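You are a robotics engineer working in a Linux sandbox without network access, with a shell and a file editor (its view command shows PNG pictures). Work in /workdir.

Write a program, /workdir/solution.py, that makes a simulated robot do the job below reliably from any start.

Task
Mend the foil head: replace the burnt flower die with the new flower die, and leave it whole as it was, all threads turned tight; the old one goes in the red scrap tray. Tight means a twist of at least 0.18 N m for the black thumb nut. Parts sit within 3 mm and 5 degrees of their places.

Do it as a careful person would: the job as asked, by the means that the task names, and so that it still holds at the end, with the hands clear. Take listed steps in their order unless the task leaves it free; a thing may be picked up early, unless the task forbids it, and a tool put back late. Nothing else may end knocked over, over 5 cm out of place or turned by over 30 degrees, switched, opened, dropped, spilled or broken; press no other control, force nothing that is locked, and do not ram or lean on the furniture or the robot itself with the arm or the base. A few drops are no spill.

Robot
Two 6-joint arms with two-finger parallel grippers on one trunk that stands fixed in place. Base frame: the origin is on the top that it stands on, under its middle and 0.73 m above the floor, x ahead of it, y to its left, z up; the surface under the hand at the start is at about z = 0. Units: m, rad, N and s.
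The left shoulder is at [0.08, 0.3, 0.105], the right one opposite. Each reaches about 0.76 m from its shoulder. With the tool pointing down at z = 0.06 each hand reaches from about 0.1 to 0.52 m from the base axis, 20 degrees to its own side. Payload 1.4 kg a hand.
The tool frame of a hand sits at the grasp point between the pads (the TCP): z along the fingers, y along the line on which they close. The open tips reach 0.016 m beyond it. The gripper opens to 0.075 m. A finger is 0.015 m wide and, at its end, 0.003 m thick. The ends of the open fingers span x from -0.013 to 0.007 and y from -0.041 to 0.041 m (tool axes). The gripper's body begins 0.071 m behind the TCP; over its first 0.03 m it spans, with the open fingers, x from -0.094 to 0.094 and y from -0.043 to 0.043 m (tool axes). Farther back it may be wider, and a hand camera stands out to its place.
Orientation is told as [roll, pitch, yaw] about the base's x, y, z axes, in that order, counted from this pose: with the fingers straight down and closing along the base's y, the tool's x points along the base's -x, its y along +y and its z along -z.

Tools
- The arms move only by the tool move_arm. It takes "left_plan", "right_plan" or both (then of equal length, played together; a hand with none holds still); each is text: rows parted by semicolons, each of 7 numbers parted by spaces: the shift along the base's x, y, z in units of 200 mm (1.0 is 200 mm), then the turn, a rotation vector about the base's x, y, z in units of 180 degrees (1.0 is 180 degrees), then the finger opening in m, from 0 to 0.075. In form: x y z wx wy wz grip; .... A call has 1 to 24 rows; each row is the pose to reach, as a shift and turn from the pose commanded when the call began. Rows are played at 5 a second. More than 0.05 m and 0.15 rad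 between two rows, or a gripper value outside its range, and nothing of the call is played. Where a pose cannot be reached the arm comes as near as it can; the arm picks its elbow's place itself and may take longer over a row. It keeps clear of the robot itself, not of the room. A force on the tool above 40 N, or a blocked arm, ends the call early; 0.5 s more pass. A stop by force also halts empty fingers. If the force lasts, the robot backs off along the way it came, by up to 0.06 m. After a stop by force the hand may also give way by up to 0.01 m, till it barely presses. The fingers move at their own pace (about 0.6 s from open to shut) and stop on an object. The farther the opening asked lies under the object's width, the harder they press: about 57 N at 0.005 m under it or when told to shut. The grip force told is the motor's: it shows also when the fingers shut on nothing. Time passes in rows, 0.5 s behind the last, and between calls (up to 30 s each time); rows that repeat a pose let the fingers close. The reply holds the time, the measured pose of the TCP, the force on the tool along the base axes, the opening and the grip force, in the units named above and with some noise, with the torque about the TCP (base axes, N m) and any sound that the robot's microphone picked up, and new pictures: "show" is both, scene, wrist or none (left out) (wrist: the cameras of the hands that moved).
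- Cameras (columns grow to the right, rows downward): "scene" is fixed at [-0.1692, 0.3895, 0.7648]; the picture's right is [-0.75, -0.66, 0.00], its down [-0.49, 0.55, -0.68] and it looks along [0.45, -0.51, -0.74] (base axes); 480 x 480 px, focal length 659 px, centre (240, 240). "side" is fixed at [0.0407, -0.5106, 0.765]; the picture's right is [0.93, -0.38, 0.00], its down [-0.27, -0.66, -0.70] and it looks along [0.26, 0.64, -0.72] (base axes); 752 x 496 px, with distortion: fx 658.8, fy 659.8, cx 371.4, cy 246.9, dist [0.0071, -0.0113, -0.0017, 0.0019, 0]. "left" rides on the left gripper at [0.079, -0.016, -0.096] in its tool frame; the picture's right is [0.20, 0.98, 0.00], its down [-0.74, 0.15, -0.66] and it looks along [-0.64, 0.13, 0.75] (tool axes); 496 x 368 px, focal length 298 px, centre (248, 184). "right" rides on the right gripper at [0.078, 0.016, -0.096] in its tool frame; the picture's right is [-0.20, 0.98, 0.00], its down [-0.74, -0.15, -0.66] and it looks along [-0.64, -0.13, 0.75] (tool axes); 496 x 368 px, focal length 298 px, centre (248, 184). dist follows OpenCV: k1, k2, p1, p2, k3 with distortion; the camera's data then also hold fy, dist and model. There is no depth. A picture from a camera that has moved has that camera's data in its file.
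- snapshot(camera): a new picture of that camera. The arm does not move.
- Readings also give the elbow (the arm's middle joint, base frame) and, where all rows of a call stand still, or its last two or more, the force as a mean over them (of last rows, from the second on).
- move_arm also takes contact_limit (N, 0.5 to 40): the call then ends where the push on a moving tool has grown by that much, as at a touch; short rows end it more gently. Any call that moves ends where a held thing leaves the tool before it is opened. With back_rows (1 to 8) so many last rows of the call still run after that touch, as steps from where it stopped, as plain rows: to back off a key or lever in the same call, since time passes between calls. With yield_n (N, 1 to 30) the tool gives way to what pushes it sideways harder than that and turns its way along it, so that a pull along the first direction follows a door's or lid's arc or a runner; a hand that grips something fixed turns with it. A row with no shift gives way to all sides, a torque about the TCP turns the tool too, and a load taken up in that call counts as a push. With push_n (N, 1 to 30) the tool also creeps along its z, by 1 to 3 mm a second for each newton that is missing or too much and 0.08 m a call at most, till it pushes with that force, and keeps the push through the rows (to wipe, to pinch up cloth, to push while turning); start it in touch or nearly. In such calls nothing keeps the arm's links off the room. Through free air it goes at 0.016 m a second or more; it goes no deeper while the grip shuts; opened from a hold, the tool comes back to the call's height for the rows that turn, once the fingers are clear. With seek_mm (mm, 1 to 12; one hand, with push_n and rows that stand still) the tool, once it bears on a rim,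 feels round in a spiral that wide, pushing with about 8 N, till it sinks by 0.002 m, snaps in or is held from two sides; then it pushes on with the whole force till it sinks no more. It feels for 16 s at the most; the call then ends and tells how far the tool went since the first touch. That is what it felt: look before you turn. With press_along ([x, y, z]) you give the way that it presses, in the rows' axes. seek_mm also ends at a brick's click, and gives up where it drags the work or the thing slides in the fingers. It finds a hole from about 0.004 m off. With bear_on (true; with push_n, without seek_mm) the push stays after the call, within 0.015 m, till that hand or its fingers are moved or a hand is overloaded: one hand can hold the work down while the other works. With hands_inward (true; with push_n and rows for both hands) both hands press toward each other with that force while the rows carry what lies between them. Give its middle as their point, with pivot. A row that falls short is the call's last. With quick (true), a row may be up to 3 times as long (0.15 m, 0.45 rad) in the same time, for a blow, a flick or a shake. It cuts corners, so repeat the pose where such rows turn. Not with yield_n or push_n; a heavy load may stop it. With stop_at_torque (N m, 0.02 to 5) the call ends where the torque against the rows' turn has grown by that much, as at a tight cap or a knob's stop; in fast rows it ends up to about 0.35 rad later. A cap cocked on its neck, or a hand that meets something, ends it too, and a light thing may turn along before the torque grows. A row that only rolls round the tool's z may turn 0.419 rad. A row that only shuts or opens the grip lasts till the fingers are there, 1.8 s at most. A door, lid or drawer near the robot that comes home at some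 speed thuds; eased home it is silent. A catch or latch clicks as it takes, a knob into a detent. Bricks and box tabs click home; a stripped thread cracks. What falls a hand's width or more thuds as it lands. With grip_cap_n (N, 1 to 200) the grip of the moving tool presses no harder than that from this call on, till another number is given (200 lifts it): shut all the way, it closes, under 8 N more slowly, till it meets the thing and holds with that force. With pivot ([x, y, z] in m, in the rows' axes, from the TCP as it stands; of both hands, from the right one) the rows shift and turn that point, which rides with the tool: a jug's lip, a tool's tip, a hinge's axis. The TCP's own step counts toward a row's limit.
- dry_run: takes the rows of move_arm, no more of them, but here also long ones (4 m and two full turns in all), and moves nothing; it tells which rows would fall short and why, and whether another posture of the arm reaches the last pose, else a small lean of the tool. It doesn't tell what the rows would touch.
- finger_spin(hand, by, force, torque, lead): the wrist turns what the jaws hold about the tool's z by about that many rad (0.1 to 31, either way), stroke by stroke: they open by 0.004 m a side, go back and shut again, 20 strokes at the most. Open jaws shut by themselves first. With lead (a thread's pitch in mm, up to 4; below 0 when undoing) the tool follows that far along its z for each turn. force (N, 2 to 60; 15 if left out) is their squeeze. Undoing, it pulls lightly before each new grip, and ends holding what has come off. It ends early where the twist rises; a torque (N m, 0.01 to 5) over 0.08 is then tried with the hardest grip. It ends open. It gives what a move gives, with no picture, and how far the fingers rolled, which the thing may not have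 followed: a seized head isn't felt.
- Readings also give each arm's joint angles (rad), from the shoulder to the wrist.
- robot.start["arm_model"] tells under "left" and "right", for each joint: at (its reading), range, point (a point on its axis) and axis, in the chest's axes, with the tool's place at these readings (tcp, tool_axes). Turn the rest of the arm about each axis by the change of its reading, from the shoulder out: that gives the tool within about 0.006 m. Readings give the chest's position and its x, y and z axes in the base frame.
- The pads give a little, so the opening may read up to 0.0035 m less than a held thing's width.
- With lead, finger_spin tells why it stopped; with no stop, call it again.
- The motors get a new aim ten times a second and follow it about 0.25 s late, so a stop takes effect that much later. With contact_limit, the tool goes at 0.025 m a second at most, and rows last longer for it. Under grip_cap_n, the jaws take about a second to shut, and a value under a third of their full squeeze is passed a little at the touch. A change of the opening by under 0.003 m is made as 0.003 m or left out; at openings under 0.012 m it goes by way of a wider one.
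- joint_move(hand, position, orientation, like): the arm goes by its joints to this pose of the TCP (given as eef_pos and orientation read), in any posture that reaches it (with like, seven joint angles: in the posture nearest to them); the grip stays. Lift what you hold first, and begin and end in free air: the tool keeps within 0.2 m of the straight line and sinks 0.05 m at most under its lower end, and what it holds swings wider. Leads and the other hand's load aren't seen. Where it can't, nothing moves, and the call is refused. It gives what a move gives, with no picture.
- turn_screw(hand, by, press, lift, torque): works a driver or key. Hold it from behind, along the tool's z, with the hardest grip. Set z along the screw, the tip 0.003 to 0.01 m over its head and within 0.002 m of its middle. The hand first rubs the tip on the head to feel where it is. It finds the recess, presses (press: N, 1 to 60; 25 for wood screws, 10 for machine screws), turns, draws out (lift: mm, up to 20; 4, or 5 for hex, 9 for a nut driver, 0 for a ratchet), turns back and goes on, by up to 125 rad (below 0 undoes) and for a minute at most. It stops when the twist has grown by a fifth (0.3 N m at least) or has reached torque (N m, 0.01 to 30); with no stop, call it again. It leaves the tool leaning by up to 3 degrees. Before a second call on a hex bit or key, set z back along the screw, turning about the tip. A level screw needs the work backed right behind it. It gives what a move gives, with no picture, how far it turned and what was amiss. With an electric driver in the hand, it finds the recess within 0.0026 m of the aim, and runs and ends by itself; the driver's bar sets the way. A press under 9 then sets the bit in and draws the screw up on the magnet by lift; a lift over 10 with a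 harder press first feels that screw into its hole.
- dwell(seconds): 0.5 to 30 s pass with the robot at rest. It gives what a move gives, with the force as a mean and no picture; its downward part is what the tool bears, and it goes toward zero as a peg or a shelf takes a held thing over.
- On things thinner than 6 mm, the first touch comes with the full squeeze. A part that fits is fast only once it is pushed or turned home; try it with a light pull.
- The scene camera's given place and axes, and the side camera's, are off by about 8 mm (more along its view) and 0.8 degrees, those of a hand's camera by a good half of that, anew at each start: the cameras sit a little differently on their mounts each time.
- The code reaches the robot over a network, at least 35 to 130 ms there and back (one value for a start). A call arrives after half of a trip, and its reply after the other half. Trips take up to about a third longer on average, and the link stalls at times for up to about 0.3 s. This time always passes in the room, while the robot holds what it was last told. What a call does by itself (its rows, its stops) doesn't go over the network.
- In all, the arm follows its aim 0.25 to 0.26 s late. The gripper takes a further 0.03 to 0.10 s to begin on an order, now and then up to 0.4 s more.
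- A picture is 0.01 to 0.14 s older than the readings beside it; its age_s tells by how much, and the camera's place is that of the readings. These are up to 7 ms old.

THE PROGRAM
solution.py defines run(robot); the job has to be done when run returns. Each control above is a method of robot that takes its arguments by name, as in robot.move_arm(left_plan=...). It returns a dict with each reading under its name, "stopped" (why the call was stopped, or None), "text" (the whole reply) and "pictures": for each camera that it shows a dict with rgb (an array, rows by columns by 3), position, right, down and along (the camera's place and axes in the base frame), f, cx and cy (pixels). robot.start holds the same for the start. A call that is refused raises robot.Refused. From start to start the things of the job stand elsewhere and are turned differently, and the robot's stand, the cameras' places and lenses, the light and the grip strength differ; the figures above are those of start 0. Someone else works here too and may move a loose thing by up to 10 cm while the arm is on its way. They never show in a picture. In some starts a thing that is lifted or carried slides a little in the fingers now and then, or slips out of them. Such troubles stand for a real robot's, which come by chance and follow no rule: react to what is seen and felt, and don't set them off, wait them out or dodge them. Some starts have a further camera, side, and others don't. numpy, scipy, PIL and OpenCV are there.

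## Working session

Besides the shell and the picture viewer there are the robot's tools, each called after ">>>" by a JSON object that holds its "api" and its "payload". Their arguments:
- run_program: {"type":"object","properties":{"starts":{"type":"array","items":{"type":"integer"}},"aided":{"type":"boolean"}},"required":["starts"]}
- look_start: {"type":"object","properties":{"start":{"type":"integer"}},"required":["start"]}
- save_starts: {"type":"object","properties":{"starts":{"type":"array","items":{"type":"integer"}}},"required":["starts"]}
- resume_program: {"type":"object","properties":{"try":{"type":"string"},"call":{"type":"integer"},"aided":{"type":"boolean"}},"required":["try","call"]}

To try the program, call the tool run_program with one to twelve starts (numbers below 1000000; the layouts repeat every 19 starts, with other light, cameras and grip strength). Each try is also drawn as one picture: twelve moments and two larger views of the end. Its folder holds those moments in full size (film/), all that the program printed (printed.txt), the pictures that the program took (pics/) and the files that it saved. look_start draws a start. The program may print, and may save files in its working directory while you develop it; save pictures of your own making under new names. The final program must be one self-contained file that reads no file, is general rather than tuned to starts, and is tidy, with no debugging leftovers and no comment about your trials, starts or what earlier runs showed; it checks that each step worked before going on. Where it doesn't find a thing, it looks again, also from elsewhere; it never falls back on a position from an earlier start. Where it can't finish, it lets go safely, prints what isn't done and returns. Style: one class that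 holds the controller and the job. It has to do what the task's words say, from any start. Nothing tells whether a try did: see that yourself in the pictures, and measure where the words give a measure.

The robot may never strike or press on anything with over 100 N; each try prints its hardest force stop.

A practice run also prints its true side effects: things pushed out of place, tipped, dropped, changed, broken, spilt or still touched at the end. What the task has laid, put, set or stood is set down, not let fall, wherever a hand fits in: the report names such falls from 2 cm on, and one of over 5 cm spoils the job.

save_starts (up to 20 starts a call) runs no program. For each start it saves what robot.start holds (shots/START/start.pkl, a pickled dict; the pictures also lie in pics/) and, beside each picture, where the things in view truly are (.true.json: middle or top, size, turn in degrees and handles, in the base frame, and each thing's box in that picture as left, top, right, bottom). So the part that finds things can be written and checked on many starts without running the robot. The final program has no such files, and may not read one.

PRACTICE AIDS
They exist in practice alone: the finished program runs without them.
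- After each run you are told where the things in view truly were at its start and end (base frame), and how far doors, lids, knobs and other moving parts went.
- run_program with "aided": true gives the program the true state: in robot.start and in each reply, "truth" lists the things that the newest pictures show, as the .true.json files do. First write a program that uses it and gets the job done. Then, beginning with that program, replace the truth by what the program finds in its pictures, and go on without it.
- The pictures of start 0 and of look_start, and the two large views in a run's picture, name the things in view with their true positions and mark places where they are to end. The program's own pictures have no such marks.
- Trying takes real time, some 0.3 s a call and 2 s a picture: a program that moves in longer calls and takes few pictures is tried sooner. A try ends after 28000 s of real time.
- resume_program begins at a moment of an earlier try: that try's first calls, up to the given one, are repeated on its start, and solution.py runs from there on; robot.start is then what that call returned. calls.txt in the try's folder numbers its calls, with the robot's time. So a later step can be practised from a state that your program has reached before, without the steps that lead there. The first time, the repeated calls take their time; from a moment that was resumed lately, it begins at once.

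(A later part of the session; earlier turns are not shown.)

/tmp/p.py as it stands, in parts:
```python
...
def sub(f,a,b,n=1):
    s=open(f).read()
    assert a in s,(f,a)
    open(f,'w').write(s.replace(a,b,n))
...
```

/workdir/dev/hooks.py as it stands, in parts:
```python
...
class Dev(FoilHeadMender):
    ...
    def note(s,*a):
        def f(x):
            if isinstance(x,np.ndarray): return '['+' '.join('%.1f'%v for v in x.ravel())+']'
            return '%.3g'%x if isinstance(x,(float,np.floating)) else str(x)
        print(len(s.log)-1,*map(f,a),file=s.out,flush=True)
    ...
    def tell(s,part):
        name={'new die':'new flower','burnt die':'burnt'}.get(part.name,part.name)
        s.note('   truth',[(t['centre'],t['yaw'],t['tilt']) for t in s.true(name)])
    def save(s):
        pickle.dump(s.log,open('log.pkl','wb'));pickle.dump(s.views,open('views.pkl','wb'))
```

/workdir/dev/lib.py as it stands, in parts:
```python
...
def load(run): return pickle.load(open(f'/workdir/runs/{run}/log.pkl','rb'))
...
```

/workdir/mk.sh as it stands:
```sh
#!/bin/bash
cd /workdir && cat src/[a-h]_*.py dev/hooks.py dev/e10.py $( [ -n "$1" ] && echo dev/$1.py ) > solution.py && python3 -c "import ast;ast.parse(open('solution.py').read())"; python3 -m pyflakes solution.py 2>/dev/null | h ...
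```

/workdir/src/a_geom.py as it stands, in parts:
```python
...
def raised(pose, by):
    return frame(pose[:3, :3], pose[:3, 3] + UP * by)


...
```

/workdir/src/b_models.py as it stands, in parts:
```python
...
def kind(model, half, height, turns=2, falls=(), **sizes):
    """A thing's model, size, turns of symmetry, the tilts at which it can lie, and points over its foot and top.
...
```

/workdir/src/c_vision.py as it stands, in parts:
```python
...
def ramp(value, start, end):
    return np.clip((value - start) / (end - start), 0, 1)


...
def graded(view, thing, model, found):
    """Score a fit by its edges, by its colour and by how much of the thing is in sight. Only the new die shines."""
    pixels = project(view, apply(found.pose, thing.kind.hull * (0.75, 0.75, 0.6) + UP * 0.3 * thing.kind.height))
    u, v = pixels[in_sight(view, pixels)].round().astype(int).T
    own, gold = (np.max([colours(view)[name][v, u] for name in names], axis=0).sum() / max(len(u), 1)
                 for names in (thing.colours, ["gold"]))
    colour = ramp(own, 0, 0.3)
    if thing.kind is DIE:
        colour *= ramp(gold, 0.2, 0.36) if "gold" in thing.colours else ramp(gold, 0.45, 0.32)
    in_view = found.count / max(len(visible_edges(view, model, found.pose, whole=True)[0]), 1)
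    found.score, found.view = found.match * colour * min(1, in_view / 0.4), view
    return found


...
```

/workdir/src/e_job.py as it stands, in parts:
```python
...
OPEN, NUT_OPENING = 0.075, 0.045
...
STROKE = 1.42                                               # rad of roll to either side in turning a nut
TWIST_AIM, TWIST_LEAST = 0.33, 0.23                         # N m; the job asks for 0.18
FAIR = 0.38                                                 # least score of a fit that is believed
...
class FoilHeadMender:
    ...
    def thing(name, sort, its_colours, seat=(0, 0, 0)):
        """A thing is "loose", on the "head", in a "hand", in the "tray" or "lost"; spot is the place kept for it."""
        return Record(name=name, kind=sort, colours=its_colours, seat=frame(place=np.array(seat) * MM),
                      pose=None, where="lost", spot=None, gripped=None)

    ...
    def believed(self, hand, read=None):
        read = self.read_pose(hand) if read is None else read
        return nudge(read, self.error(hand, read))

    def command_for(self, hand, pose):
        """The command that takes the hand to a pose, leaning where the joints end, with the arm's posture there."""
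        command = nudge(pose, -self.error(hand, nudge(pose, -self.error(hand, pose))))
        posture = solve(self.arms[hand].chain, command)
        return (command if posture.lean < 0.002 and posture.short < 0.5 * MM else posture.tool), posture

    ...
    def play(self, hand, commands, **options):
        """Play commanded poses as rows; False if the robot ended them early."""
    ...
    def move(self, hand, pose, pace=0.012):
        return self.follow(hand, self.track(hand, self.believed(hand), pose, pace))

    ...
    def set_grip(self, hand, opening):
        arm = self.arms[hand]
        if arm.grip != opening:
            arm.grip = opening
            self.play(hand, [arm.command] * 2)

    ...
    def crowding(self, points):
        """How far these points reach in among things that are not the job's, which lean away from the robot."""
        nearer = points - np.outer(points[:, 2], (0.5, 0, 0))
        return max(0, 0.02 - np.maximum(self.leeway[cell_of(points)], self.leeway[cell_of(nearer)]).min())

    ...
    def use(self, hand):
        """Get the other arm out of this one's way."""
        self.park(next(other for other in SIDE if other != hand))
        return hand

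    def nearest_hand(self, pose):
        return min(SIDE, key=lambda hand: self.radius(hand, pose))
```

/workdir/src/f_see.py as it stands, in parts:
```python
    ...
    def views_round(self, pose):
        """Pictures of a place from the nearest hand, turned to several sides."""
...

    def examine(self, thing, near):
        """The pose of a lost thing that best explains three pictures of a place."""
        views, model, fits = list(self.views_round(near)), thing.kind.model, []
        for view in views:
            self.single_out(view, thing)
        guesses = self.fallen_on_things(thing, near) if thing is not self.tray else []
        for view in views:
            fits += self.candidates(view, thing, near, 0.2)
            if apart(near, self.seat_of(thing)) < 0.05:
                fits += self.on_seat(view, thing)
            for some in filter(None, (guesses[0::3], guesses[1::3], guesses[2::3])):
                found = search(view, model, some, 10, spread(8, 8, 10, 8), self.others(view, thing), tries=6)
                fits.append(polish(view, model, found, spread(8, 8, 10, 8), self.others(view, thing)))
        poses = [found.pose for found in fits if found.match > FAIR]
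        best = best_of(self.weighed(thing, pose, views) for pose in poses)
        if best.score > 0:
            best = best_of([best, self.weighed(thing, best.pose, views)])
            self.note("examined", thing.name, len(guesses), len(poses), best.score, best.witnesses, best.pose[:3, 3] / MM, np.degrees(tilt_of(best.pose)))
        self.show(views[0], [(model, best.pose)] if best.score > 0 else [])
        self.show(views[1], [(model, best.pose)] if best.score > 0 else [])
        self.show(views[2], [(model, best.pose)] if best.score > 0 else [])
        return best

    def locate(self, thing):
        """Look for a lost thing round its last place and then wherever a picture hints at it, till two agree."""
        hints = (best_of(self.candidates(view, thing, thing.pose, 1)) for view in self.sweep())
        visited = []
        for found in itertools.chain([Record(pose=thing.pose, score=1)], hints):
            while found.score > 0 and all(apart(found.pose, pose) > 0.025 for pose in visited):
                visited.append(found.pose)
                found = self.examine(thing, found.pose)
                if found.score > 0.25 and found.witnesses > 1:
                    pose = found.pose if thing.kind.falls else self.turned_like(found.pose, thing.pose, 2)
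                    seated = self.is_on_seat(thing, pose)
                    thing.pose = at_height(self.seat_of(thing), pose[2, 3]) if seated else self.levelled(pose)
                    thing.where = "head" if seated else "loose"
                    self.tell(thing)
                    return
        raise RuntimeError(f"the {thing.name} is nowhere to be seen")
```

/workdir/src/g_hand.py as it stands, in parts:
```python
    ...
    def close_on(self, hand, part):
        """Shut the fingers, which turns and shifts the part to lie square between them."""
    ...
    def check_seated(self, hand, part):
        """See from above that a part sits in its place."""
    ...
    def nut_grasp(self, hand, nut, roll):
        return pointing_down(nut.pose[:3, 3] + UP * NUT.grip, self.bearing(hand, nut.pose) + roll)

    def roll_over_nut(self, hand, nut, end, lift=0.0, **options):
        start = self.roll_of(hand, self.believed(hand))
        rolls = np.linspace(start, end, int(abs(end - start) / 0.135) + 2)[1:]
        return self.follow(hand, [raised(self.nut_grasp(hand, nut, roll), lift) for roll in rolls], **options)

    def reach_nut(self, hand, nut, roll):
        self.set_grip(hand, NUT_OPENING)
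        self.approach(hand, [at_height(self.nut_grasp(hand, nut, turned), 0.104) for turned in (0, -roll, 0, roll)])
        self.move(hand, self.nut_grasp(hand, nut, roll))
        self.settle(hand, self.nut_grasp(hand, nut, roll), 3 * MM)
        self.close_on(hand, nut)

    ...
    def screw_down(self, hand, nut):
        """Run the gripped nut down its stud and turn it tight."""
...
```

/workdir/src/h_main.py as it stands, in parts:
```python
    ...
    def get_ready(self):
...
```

```bash
cd /workdir; cat dev/e9.py; tail -30 runs/016_start13/notes.txt | cut -c1-260; cd dev; python3 - <<'EOF'
exec(open('lib.py').read())
for run,n in (('021_start49',493),('021_start37',478)):
    log=load(run)
    for i in range(n-20 if n==478 else n-16,n+3):
        c,k,o=log[i]
        if c!='move_arm': continue
        h='left' if 'left_plan' in k else 'right'
        print(i,h,len(k[h+'_plan'].split(';')),'j6 %.3f'%o[h+'_joint angles'][6],'T',o[h+'_torque'],'F',o[h+'_wrist_force'],'gap',o[h+'_finger_gap'],o['stopped'] and o['stopped'][:40])
EOF
```

```text
    def mend(s):
        rng=np.random.default_rng(0);res={}
        for h,P in (('right',pointing_down((.31,-.02,.1),1.57)),('left',pointing_down((.26,.1,.1),-.6))):
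            s.play(h,s.track(h,s.read_pose(h),P))
            J=solve(s.arms[h].chain,P).jacobian;st=shiver(J)
            V={'A':np.repeat(np.linspace(2,.7,8)*(-1)**np.arange(8),2),'B':np.repeat(np.linspace(1.8,.3,11)*(-1)**np.arange(11),2),
               'C':np.linspace(3,.5,23)*(-1)**np.arange(23),'D':np.repeat(np.linspace(1.5,.5,7)*(-1)**np.arange(7),3),'E':np.linspace(2.2,.7,23)*(-1)**np.arange(23)}
            for n,v in V.items():
                E=[]
                for i in range(7):
                    s.play(h,[nudge(P,J@(rng.choice([-1,1],6)*DEAD_BAND*2))]*3)
                    s.play(h,[nudge(P,st*a) for a in v]+[P])
                    E.append(offset(s.read_pose(h),P))
                E=np.array(E);s.note(h,n,'mean',E.mean(0)*MD,'std',E.std(0)*MD,'joints',np.linalg.solve(J,E.T).mean(1)*1e3,np.linalg.solve(J,E.T).std(1)*1e3)
            sg=np.sign(np.linalg.solve(J,st))
            if h=='right':
              for a in list(np.arange(0,2.1,.25))+list(np.arange(1.75,-2.1,-.25)):
                s.play(h,[nudge(P,st*a)]);s.note('  stair',a,np.linalg.solve(J,offset(s.read_pose(h),P))*sg/DEAD_BAND)
            s.play(h,s.track(h,s.read_pose(h),pointing_down((.25,SIDE[h]*.33,.15))))
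def run(robot):
    d=Dev(robot)
    try: d.mend()
    except Exception: d.note(traceback.format_exc());print(traceback.format_exc()[-200:])
    finally: d.save()
-0.04 -0.456 0.124 [0.19, 0.02, 0.31] 0.0244 [-15.0] []
-0.04 -0.491 0.094 [0.17, -0.01, 0.32] 0.0244 [-17.0] []
-0.04 -0.529 0.059 [0.18, -0.14, 0.36] 0.0244 [-18.0] []
-0.04 -0.563 0.03 [0.13, -0.04, 0.41] 0.0244 [-20.0] []
-0.04 -0.602 -0.005 [0.13, -0.18, 0.46] 0.0244 [-22.0] []
-0.04 -0.637 -0.037 [0.11, -0.18, 0.46] 0.0246 [-23.0] []
-0.04 -0.674 -0.068 [0.19, -0.22, 0.51] 0.0246 [-25.0] []
-0.04 -0.708 -0.099 [0.14, -0.22, 0.59] 0.0246 [-26.0] []
-0.04 -0.749 -0.136 [0.04, -0.03, 0.59] 0.0244 [-27.0] []
-0.04 -0.78 -0.164 [0.1, -0.11, 0.65] 0.0246 [-29.0] []
-0.04 -0.815 -0.195 [0.1, -0.17, 0.65] 0.0246 [-30.0] []
-0.04 -0.857 -0.232 [0.15, -0.2, 0.64] 0.0247 [-31.0] []
-0.04 -0.907 -0.276 [0.13, -0.2, 0.63] 0.0248 [-32.0] []
-0.04 -0.956 -0.318 [0.16, -0.28, 0.48] 0.025 [-32.0] []
0.04 -0.956 -0.319 [-0.01, -0.25, 0.2] 0.025 [-32.0] []
0.04 -0.953 -0.316 [-0.02, 0.07, 0.01] 0.025 [-32.0] []
0.04 -0.944 -0.312 [-0.16, -0.05, -0.24] 0.025 [-32.0] []
0.04 -0.923 -0.293 [-0.03, 0.09, -0.35] 0.0248 [-32.0] []
0.04 -0.882 -0.251 [0.0, 0.05, -0.27] 0.0247 [-31.0] []
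0.04 -0.831 -0.208 [0.04, 0.03, -0.18] 0.0244 [-31.0] []
0.04 -0.8 -0.178 [0.05, 0.12, -0.3] 0.0244 [-31.0] []
0.04 -0.768 -0.152 [0.01, 0.1, -0.39] 0.0243 [-31.0] []
0.04 -0.739 -0.126 [-0.01, 0.1, -0.44] 0.0243 [-30.0] []
0.04 -0.7 -0.089 [-0.09, 0.14, -0.46] 0.0243 [-30.0] []
0.04 -0.666 -0.061 [0.09, 0.08, -0.52] 0.0243 [-29.0] []
0.04 -0.621 -0.023 [0.09, 0.03, -0.51] 0.0243 [-26.0] []
0.04 -0.579 0.016 [0.13, 0.12, -0.43] 0.0243 [-24.0] []
0.04 -0.531 0.058 [-0.08, 0.22, -0.41] 0.0243 [-21.0] []
0.04 -0.485 0.098 [0.08, 0.1, -0.34] 0.0243 [-19.0] []
0.04 -0.447 0.133 [-0.14, 0.19, -0.32] 0.0243 [-17.0] []
477 right 24 j6 1.314 T [0.32, -0.25, 0.08] F [-0.9, -0.4, 0.3] gap 0.0251 None
478 right 2 j6 1.314 T [0.04, -0.01, 0.08] F [-1.2, 1.8, -1.1] gap 0.0448 None
479 right 24 j6 -1.283 T [-0.1, -0.02, -0.08] F [4.6, 3.9, 1.1] gap 0.0448 None
480 right 1 j6 -1.288 T [-0.01, 0.04, 0.05] F [0.8, 1.7, 0.7] gap 0.0448 None
481 right 2 j6 -1.288 T [0.0, -0.01, 0.07] F [2.3, 2.2, 0.1] gap 0.0243 None
482 right 24 j6 0.182 T [-0.12, -0.1, -0.19] F [-0.5, 1.0, -0.7] gap 0.0243 stopped in row 14 (right hand): the torq
483 right 2 j6 0.164 T [-0.01, 0.01, -0.03] F [-1.3, 0.4, 0.0] gap 0.0445 None
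484 right 11 j6 -0.719 T [-0.04, 0.01, -0.02] F [1.7, 2.1, 1.0] gap 0.0445 None
485 right 3 j6 -0.646 T [0.0, 0.02, 0.06] F [-2.4, -3.0, -1.9] gap 0.0445 None
486 right 3 j6 -0.578 T [-0.02, -0.01, 0.04] F [-1.8, -2.5, -1.1] gap 0.0445 None
487 right 3 j6 -0.513 T [0.04, -0.03, 0.07] F [-4.0, -3.4, -2.4] gap 0.0445 None
488 right 3 j6 -0.450 T [0.01, -0.01, 0.04] F [-3.8, -1.9, -1.3] gap 0.0445 None
489 right 3 j6 -0.389 T [0.0, -0.02, 0.06] F [-3.6, -2.6, -1.4] gap 0.0445 None
490 right 3 j6 -0.326 T [0.03, 0.0, 0.03] F [-4.9, -4.9, -2.4] gap 0.0445 None
491 right 2 j6 -0.326 T [0.04, -0.03, 0.04] F [-3.6, -4.6, -0.2] gap 0.0243 None
492 right 3 j6 -0.304 T [-0.12, 0.3, 0.44] F [-3.0, -4.0, 0.2] gap 0.0243 None
493 right 3 j6 -0.279 T [-0.11, 0.23, 0.41] F [-3.8, -4.7, 0.0] gap 0.0243 None
494 right 2 j6 -0.229 T [0.0, -0.08, 0.09] F [-5.2, -4.0, -1.0] gap 0.0452 None
495 right 5 j6 -0.248 T [-0.03, -0.02, -0.08] F [0.7, 1.1, -0.4] gap 0.0452 None
458 right 2 j6 1.304 T [0.03, 0.04, 0.01] F [1.4, 2.0, 0.1] gap 0.0445 None
459 right 24 j6 -1.283 T [-0.07, 0.01, -0.07] F [0.6, 0.7, 0.1] gap 0.0445 None
460 right 2 j6 -1.285 T [-0.03, -0.01, -0.06] F [0.7, 1.3, 0.7] gap 0.0247 None
461 right 24 j6 0.133 T [-0.09, -0.09, -0.26] F [-1.5, -0.5, 0.8] gap 0.0247 stopped in row 14 (right hand): the torq
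462 right 2 j6 0.106 T [-0.02, -0.03, -0.04] F [0.4, 0.7, -0.2] gap 0.0447 None
463 right 10 j6 -0.731 T [-0.04, 0.05, -0.04] F [2.1, 2.4, 0.2] gap 0.0447 None
464 right 3 j6 -0.658 T [-0.01, 0.02, 0.03] F [-1.3, -2.3, -1.9] gap 0.0447 None
465 right 3 j6 -0.597 T [0.02, 0.03, 0.02] F [-3.0, -3.4, -1.9] gap 0.0447 None
466 right 3 j6 -0.531 T [-0.01, -0.04, 0.06] F [-3.2, -3.2, -1.2] gap 0.0447 None
467 right 3 j6 -0.466 T [0.04, 0.01, 0.09] F [-3.3, -5.3, -1.5] gap 0.0447 None
468 right 3 j6 -0.405 T [0.06, 0.02, 0.02] F [-4.4, -6.3, -1.6] gap 0.0447 None
469 right 3 j6 -0.342 T [0.06, 0.03, 0.05] F [-3.2, -4.1, -2.1] gap 0.0447 None
470 right 2 j6 -0.342 T [-0.01, 0.11, 0.08] F [-2.3, -2.8, -0.1] gap 0.0247 None
471 right 3 j6 -0.314 T [-0.03, 0.15, 0.35] F [-3.5, -5.0, -0.4] gap 0.0247 None
472 right 3 j6 -0.283 T [-0.05, 0.19, 0.4] F [-3.5, -4.4, 0.2] gap 0.0247 None
473 right 3 j6 -0.248 T [-0.03, 0.18, 0.29] F [-3.9, -3.3, 0.1] gap 0.0244 None
474 right 3 j6 -0.222 T [-0.04, 0.18, 0.31] F [-2.3, -3.8, 0.2] gap 0.0244 None
475 right 3 j6 -0.194 T [-0.08, 0.14, 0.39] F [-2.3, -2.2, 0.0] gap 0.0242 None
476 right 3 j6 -0.166 T [-0.07, 0.27, 0.35] F [-2.4, -4.8, 0.3] gap 0.0242 None
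477 right 3 j6 -0.140 T [0.04, 0.25, 0.45] F [-2.9, -4.8, 0.4] gap 0.0242 None
478 right 3 j6 -0.112 T [0.07, 0.22, 0.47] F [-2.8, -3.9, -0.1] gap 0.0242 None
479 right 2 j6 -0.061 T [0.05, -0.02, 0.05] F [-3.1, -3.6, -1.1] gap 0.0452 None
480 right 5 j6 -0.084 T [0.03, -0.05, -0.02] F [-0.6, 0.6, -1.4] gap 0.0452 None
```

```bash
cd /workdir; wc -l runs/016_start13/notes.txt; head -48 runs/016_start13/notes.txt | cut -c1-80; cat runs/016_start13/solution.py 2>/dev/null | tail -32 | cut -c1-200; ls runs/016_start13
```

```text
32 runs/016_start13/notes.txt
-0.04 -0.424 0.152 [-0.05, 0.01, 0.02] 0.0246 [-13.0] []
-0.04 -0.43 0.147 [0.25, -0.04, 0.15] 0.0246 [-13.0] []
-0.04 -0.456 0.124 [0.19, 0.02, 0.31] 0.0244 [-15.0] []
-0.04 -0.491 0.094 [0.17, -0.01, 0.32] 0.0244 [-17.0] []
-0.04 -0.529 0.059 [0.18, -0.14, 0.36] 0.0244 [-18.0] []
-0.04 -0.563 0.03 [0.13, -0.04, 0.41] 0.0244 [-20.0] []
-0.04 -0.602 -0.005 [0.13, -0.18, 0.46] 0.0244 [-22.0] []
-0.04 -0.637 -0.037 [0.11, -0.18, 0.46] 0.0246 [-23.0] []
-0.04 -0.674 -0.068 [0.19, -0.22, 0.51] 0.0246 [-25.0] []
-0.04 -0.708 -0.099 [0.14, -0.22, 0.59] 0.0246 [-26.0] []
-0.04 -0.749 -0.136 [0.04, -0.03, 0.59] 0.0244 [-27.0] []
-0.04 -0.78 -0.164 [0.1, -0.11, 0.65] 0.0246 [-29.0] []
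-0.04 -0.815 -0.195 [0.1, -0.17, 0.65] 0.0246 [-30.0] []
-0.04 -0.857 -0.232 [0.15, -0.2, 0.64] 0.0247 [-31.0] []
-0.04 -0.907 -0.276 [0.13, -0.2, 0.63] 0.0248 [-32.0] []
-0.04 -0.956 -0.318 [0.16, -0.28, 0.48] 0.025 [-32.0] []
0.04 -0.956 -0.319 [-0.01, -0.25, 0.2] 0.025 [-32.0] []
0.04 -0.953 -0.316 [-0.02, 0.07, 0.01] 0.025 [-32.0] []
0.04 -0.944 -0.312 [-0.16, -0.05, -0.24] 0.025 [-32.0] []
0.04 -0.923 -0.293 [-0.03, 0.09, -0.35] 0.0248 [-32.0] []
0.04 -0.882 -0.251 [0.0, 0.05, -0.27] 0.0247 [-31.0] []
0.04 -0.831 -0.208 [0.04, 0.03, -0.18] 0.0244 [-31.0] []
0.04 -0.8 -0.178 [0.05, 0.12, -0.3] 0.0244 [-31.0] []
0.04 -0.768 -0.152 [0.01, 0.1, -0.39] 0.0243 [-31.0] []
0.04 -0.739 -0.126 [-0.01, 0.1, -0.44] 0.0243 [-30.0] []
0.04 -0.7 -0.089 [-0.09, 0.14, -0.46] 0.0243 [-30.0] []
0.04 -0.666 -0.061 [0.09, 0.08, -0.52] 0.0243 [-29.0] []
0.04 -0.621 -0.023 [0.09, 0.03, -0.51] 0.0243 [-26.0] []
0.04 -0.579 0.016 [0.13, 0.12, -0.43] 0.0243 [-24.0] []
0.04 -0.531 0.058 [-0.08, 0.22, -0.41] 0.0243 [-21.0] []
0.04 -0.485 0.098 [0.08, 0.1, -0.34] 0.0243 [-19.0] []
0.04 -0.447 0.133 [-0.14, 0.19, -0.32] 0.0243 [-17.0] []
import numpy as np
def run(robot):
    out=open('notes.txt','w')
    def step(a,g=0.0):
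        r=robot.move_arm(left_plan=';'.join([f'0 0 0 0 0 {a/np.pi:.5f} {g}']*4))
        extra=[l for l in r['text'].split('\n') if not l.startswith(('left_','right_','chest','t:','stops so far')) and 'joints allow' not in l]
        p=robot.snapshot(camera='left')
        y=[t['yaw'] for t in p.get('truth',[]) if 'nut' in t['name'] and t['centre'][2]>.04]
        print(a,r['left_orientation'][2],r['left_joint angles'][6],r['left_torque'],r['left_finger_gap'],y,extra,file=out,flush=True)
    for i in range(16): step(-.04)
    for i in range(16): step(.04)
calls.txt
film
film.png
notes.txt
pics
printed.txt
solution.py
```

```bash
cd /workdir && cat > /tmp/e.py <<'EOF'
exec(open('/workdir/dev/p.py').read())
B='src/b_models.py';E='src/e_job.py';F='src/f_see.py';G='src/g_hand.py';H='src/h_main.py';C='src/c_vision.py'
sub(E,'TWIST_AIM, TWIST_LEAST = 0.33, 0.23','TWIST_AIM, TWIST_LEAST = 0.38, 0.27')
sub(E,'(0.5, 0, 0)','(0.45, 0, 0)')
sub(C,'ramp(own, 0, 0.3)','ramp(own, 0, 0.2)')
sub(F,'''    def examine(self, thing, near):
        """The pose of a lost thing that best explains three pictures of a place."""
        views, model, fits = list(self.views_round(near)), thing.kind.model, []
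''','''    def examine(self, thing, near, views):
        """The pose of a lost thing that best explains these pictures of a place."""
        model, fits = thing.kind.model, []
''')
sub(F,'found = self.examine(thing, found.pose)','found = self.examine(thing, found.pose, list(self.views_round(found.pose)))')
sub('dev/hooks.py','''    def save(s):''','''    def examine(s,thing,near,views):
        T=[s.head,s.tray,*s.parts];n=len(s.log)-1
        name={'new die':'new flower','burnt die':'burnt'}.get(thing.name,thing.name)
        tr=[t for c,k,o in s.log[-8:] for t in o.get('truth') or [] if name in t['name'] and 'centre' in t]
        pickle.dump(dict(things=[(t.pose,t.where) for t in T],which=[t is thing for t in T].index(True),near=near,leeway=s.leeway,truth=tr,
            views=[(v.rgb,v.pose,v.focal,v.centre,v.open,v.hand,v.tool,v.read) for v in views]),open('case%03d.pkl'%n,'wb'))
        return super().examine(thing,near,views)
    def save(s):''')
EOF
python3 /tmp/e.py && cat > dev/e13.py <<'EOF'
class Brk(Dev):
    def brk(s,hand,nut,tag):
        s.reach_nut(hand,nut,-.3);T=[]
        for roll in np.arange(-.28,.5,.035):
            s.play(hand,[s.command_for(hand,s.nut_grasp(hand,nut,roll))[0]]*3);T.append(-s.reading[hand+'_torque'][2])
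        s.note('BRK',tag,np.array(T)*10);s.set_grip(hand,NUT_OPENING);s.move(hand,raised(s.believed(hand),.04))
    def mend(s):
        s.get_ready()
        for nut in s.nuts:
            hand=s.use(s.nearest_hand(nut.pose));s.brk(hand,nut,'as found');s.tell(nut)
            s.reach_nut(hand,nut,STROKE);s.roll_over_nut(hand,nut,STROKE);s.set_grip(hand,NUT_OPENING);s.roll_over_nut(hand,nut,-STROKE);s.close_on(hand,nut);s.roll_over_nut(hand,nut,STROKE)
            s.screw_down(hand,nut);s.check_seated(hand,nut);s.brk(hand,nut,'after mine');s.brk(hand,nut,'loose')
def run(robot):
    d=Brk(robot)
    try: d.mend()
    except Exception: d.note(traceback.format_exc());print(traceback.format_exc()[-200:])
    finally: d.save()
EOF
./mk.sh e13; cd dev; python3 ov.py 021_start52 318c,318d,318e,324c,332c,332d 3 .5
```

```text
(no output)
```

>>> {"api": "run_program", "payload": {"starts": [49], "aided": true}}

```text
start 49: the program ran to its end; ended at 615 s after 398 calls; force stops 0; side effects: none; picture: runs/022_start49/film.png
truly, at the start (base frame, m): new flower die middle [0.316, -0.271, 0.016], turned -102.0 degrees; black die frame middle [0.31, 0.02, 0.029], turned -90.0 degrees; silver foil guide middle [0.31, 0.02, 0.04], turned -90.0 degrees; black thumb nut middle [0.31, 0.084, 0.055], turned -90.0 degrees; black thumb nut middle [0.31, -0.044, 0.055], turned -90.0 degrees; burnt flower die middle [0.31, 0.02, 0.032], turned -90.0 degrees; scrap top [0.332, 0.27, 0.004], turned -69.0 degrees; red scrap tray middle [0.332, 0.27, 0.015], turned -69.0 degrees; foil head leaflet middle [0.535, 0.132, 0.133], turned -88.0 degrees; orange shoulder ring middle [0.255, -0.565, 0.007], turned 90.0 degrees; silvered glass liner middle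 [0.365, -0.64, 0.078], turned 90.0 degrees
truly, at the end (base frame, m): new flower die middle [0.316, -0.271, 0.016], turned -102.0 degrees; black die frame middle [0.31, 0.02, 0.029], turned -90.0 degrees; silver foil guide middle [0.31, 0.02, 0.04], turned -90.0 degrees; black thumb nut middle [0.31, 0.084, 0.055], turned -31.0 degrees; black thumb nut middle [0.31, -0.044, 0.055], turned -33.0 degrees; burnt flower die middle [0.31, 0.02, 0.032], turned -90.0 degrees; scrap top [0.332, 0.27, 0.004], turned -69.0 degrees; red scrap tray middle [0.332, 0.27, 0.015], turned -69.0 degrees; foil head leaflet middle [0.535, 0.132, 0.133], turned -88.0 degrees; orange shoulder ring middle [0.255, -0.565, 0.007], turned 90.0 degrees; white mouth seal middle [0.35, -0.545, 0.006], turned 90.0 degrees; silvered glass liner middle [0.365, -0.64, 0.078], turned 90.0 degrees
```

```bash
cd /workdir; grep -E "BRK|tighten|truth" runs/022_start49/notes.txt | cut -c1-200
```

```text
67 BRK as found [0.6 1.0 0.6 0.7 0.5 0.9 0.7 1.0 0.8 0.6 0.9 0.7 0.8 1.0 0.4 0.7 1.0 0.5 0.8 1.1 0.5 0.8 0.8]
69    truth [([0.31, 0.084, 0.055], -90.0, 0), ([0.31, -0.044, 0.055], -46.0, 0)]
120 tighten 0.0575 [0.0 0.3 0.5 0.1 0.2 0.2 0.3 0.7 0.2 0.4 0.4 0.2 0.2 -0.1 0.2 0.3 0.2 0.2 0.2 0.6 0.9 0.6]
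138 tighten 0.035 [0.0 3.1 3.5 3.9 3.8 4.2]
141    truth [([0.31, 0.084, 0.055], -90.0, 0), ([0.31, -0.044, 0.055], -119.0, 0)]
175 BRK after mine [0.6 1.8 3.5 3.5 3.4 2.7 2.1 2.3 1.9 1.9 1.5 1.4 1.4 1.9 1.4 1.1 1.1 1.1 0.5 0.6 0.8 0.7 1.0]
211 BRK loose [0.6 0.5 0.8 1.0 0.5 1.0 1.1 0.6 0.8 1.1 0.9 1.0 1.0 0.4 1.0 1.0 1.1 0.8 1.1 0.5 0.7 0.9 0.7]
250 BRK as found [-0.0 1.5 1.1 0.8 0.9 1.1 1.1 1.0 0.6 0.9 0.7 0.7 0.6 0.5 1.3 1.0 0.7 0.9 1.2 0.8 0.8 0.7 0.7]
252    truth [([0.31, 0.084, 0.055], -46.0, 0), ([0.31, -0.044, 0.055], -33.0, 0)]
300 tighten 0.0425 [0.0 0.4 0.1 0.3 0.4 0.8 0.7 0.8 0.4 0.4 0.7 0.5 0.5 -0.0 0.2 0.4 0.5 0.4 0.8 0.7 1.2 1.1]
323 tighten 0.05 [0.0 1.2 1.3 1.2 1.2 1.7 1.9 1.8 2.3 1.9 2.5 3.1 3.1 3.5 4.2]
326    truth [([0.31, 0.084, 0.055], -118.0, 0), ([0.31, -0.044, 0.055], -33.0, 0)]
360 BRK after mine [0.9 3.7 4.0 3.5 3.1 2.8 2.6 2.3 2.3 1.7 1.8 1.7 1.4 1.5 1.3 1.0 1.0 0.6 0.8 0.9 0.6 0.7 0.6]
396 BRK loose [1.0 0.8 0.9 0.8 1.0 0.5 0.9 0.7 1.0 0.8 0.9 0.6 0.7 0.5 0.5 1.1 0.9 0.4 1.1 0.9 0.8 1.0 0.7]
```

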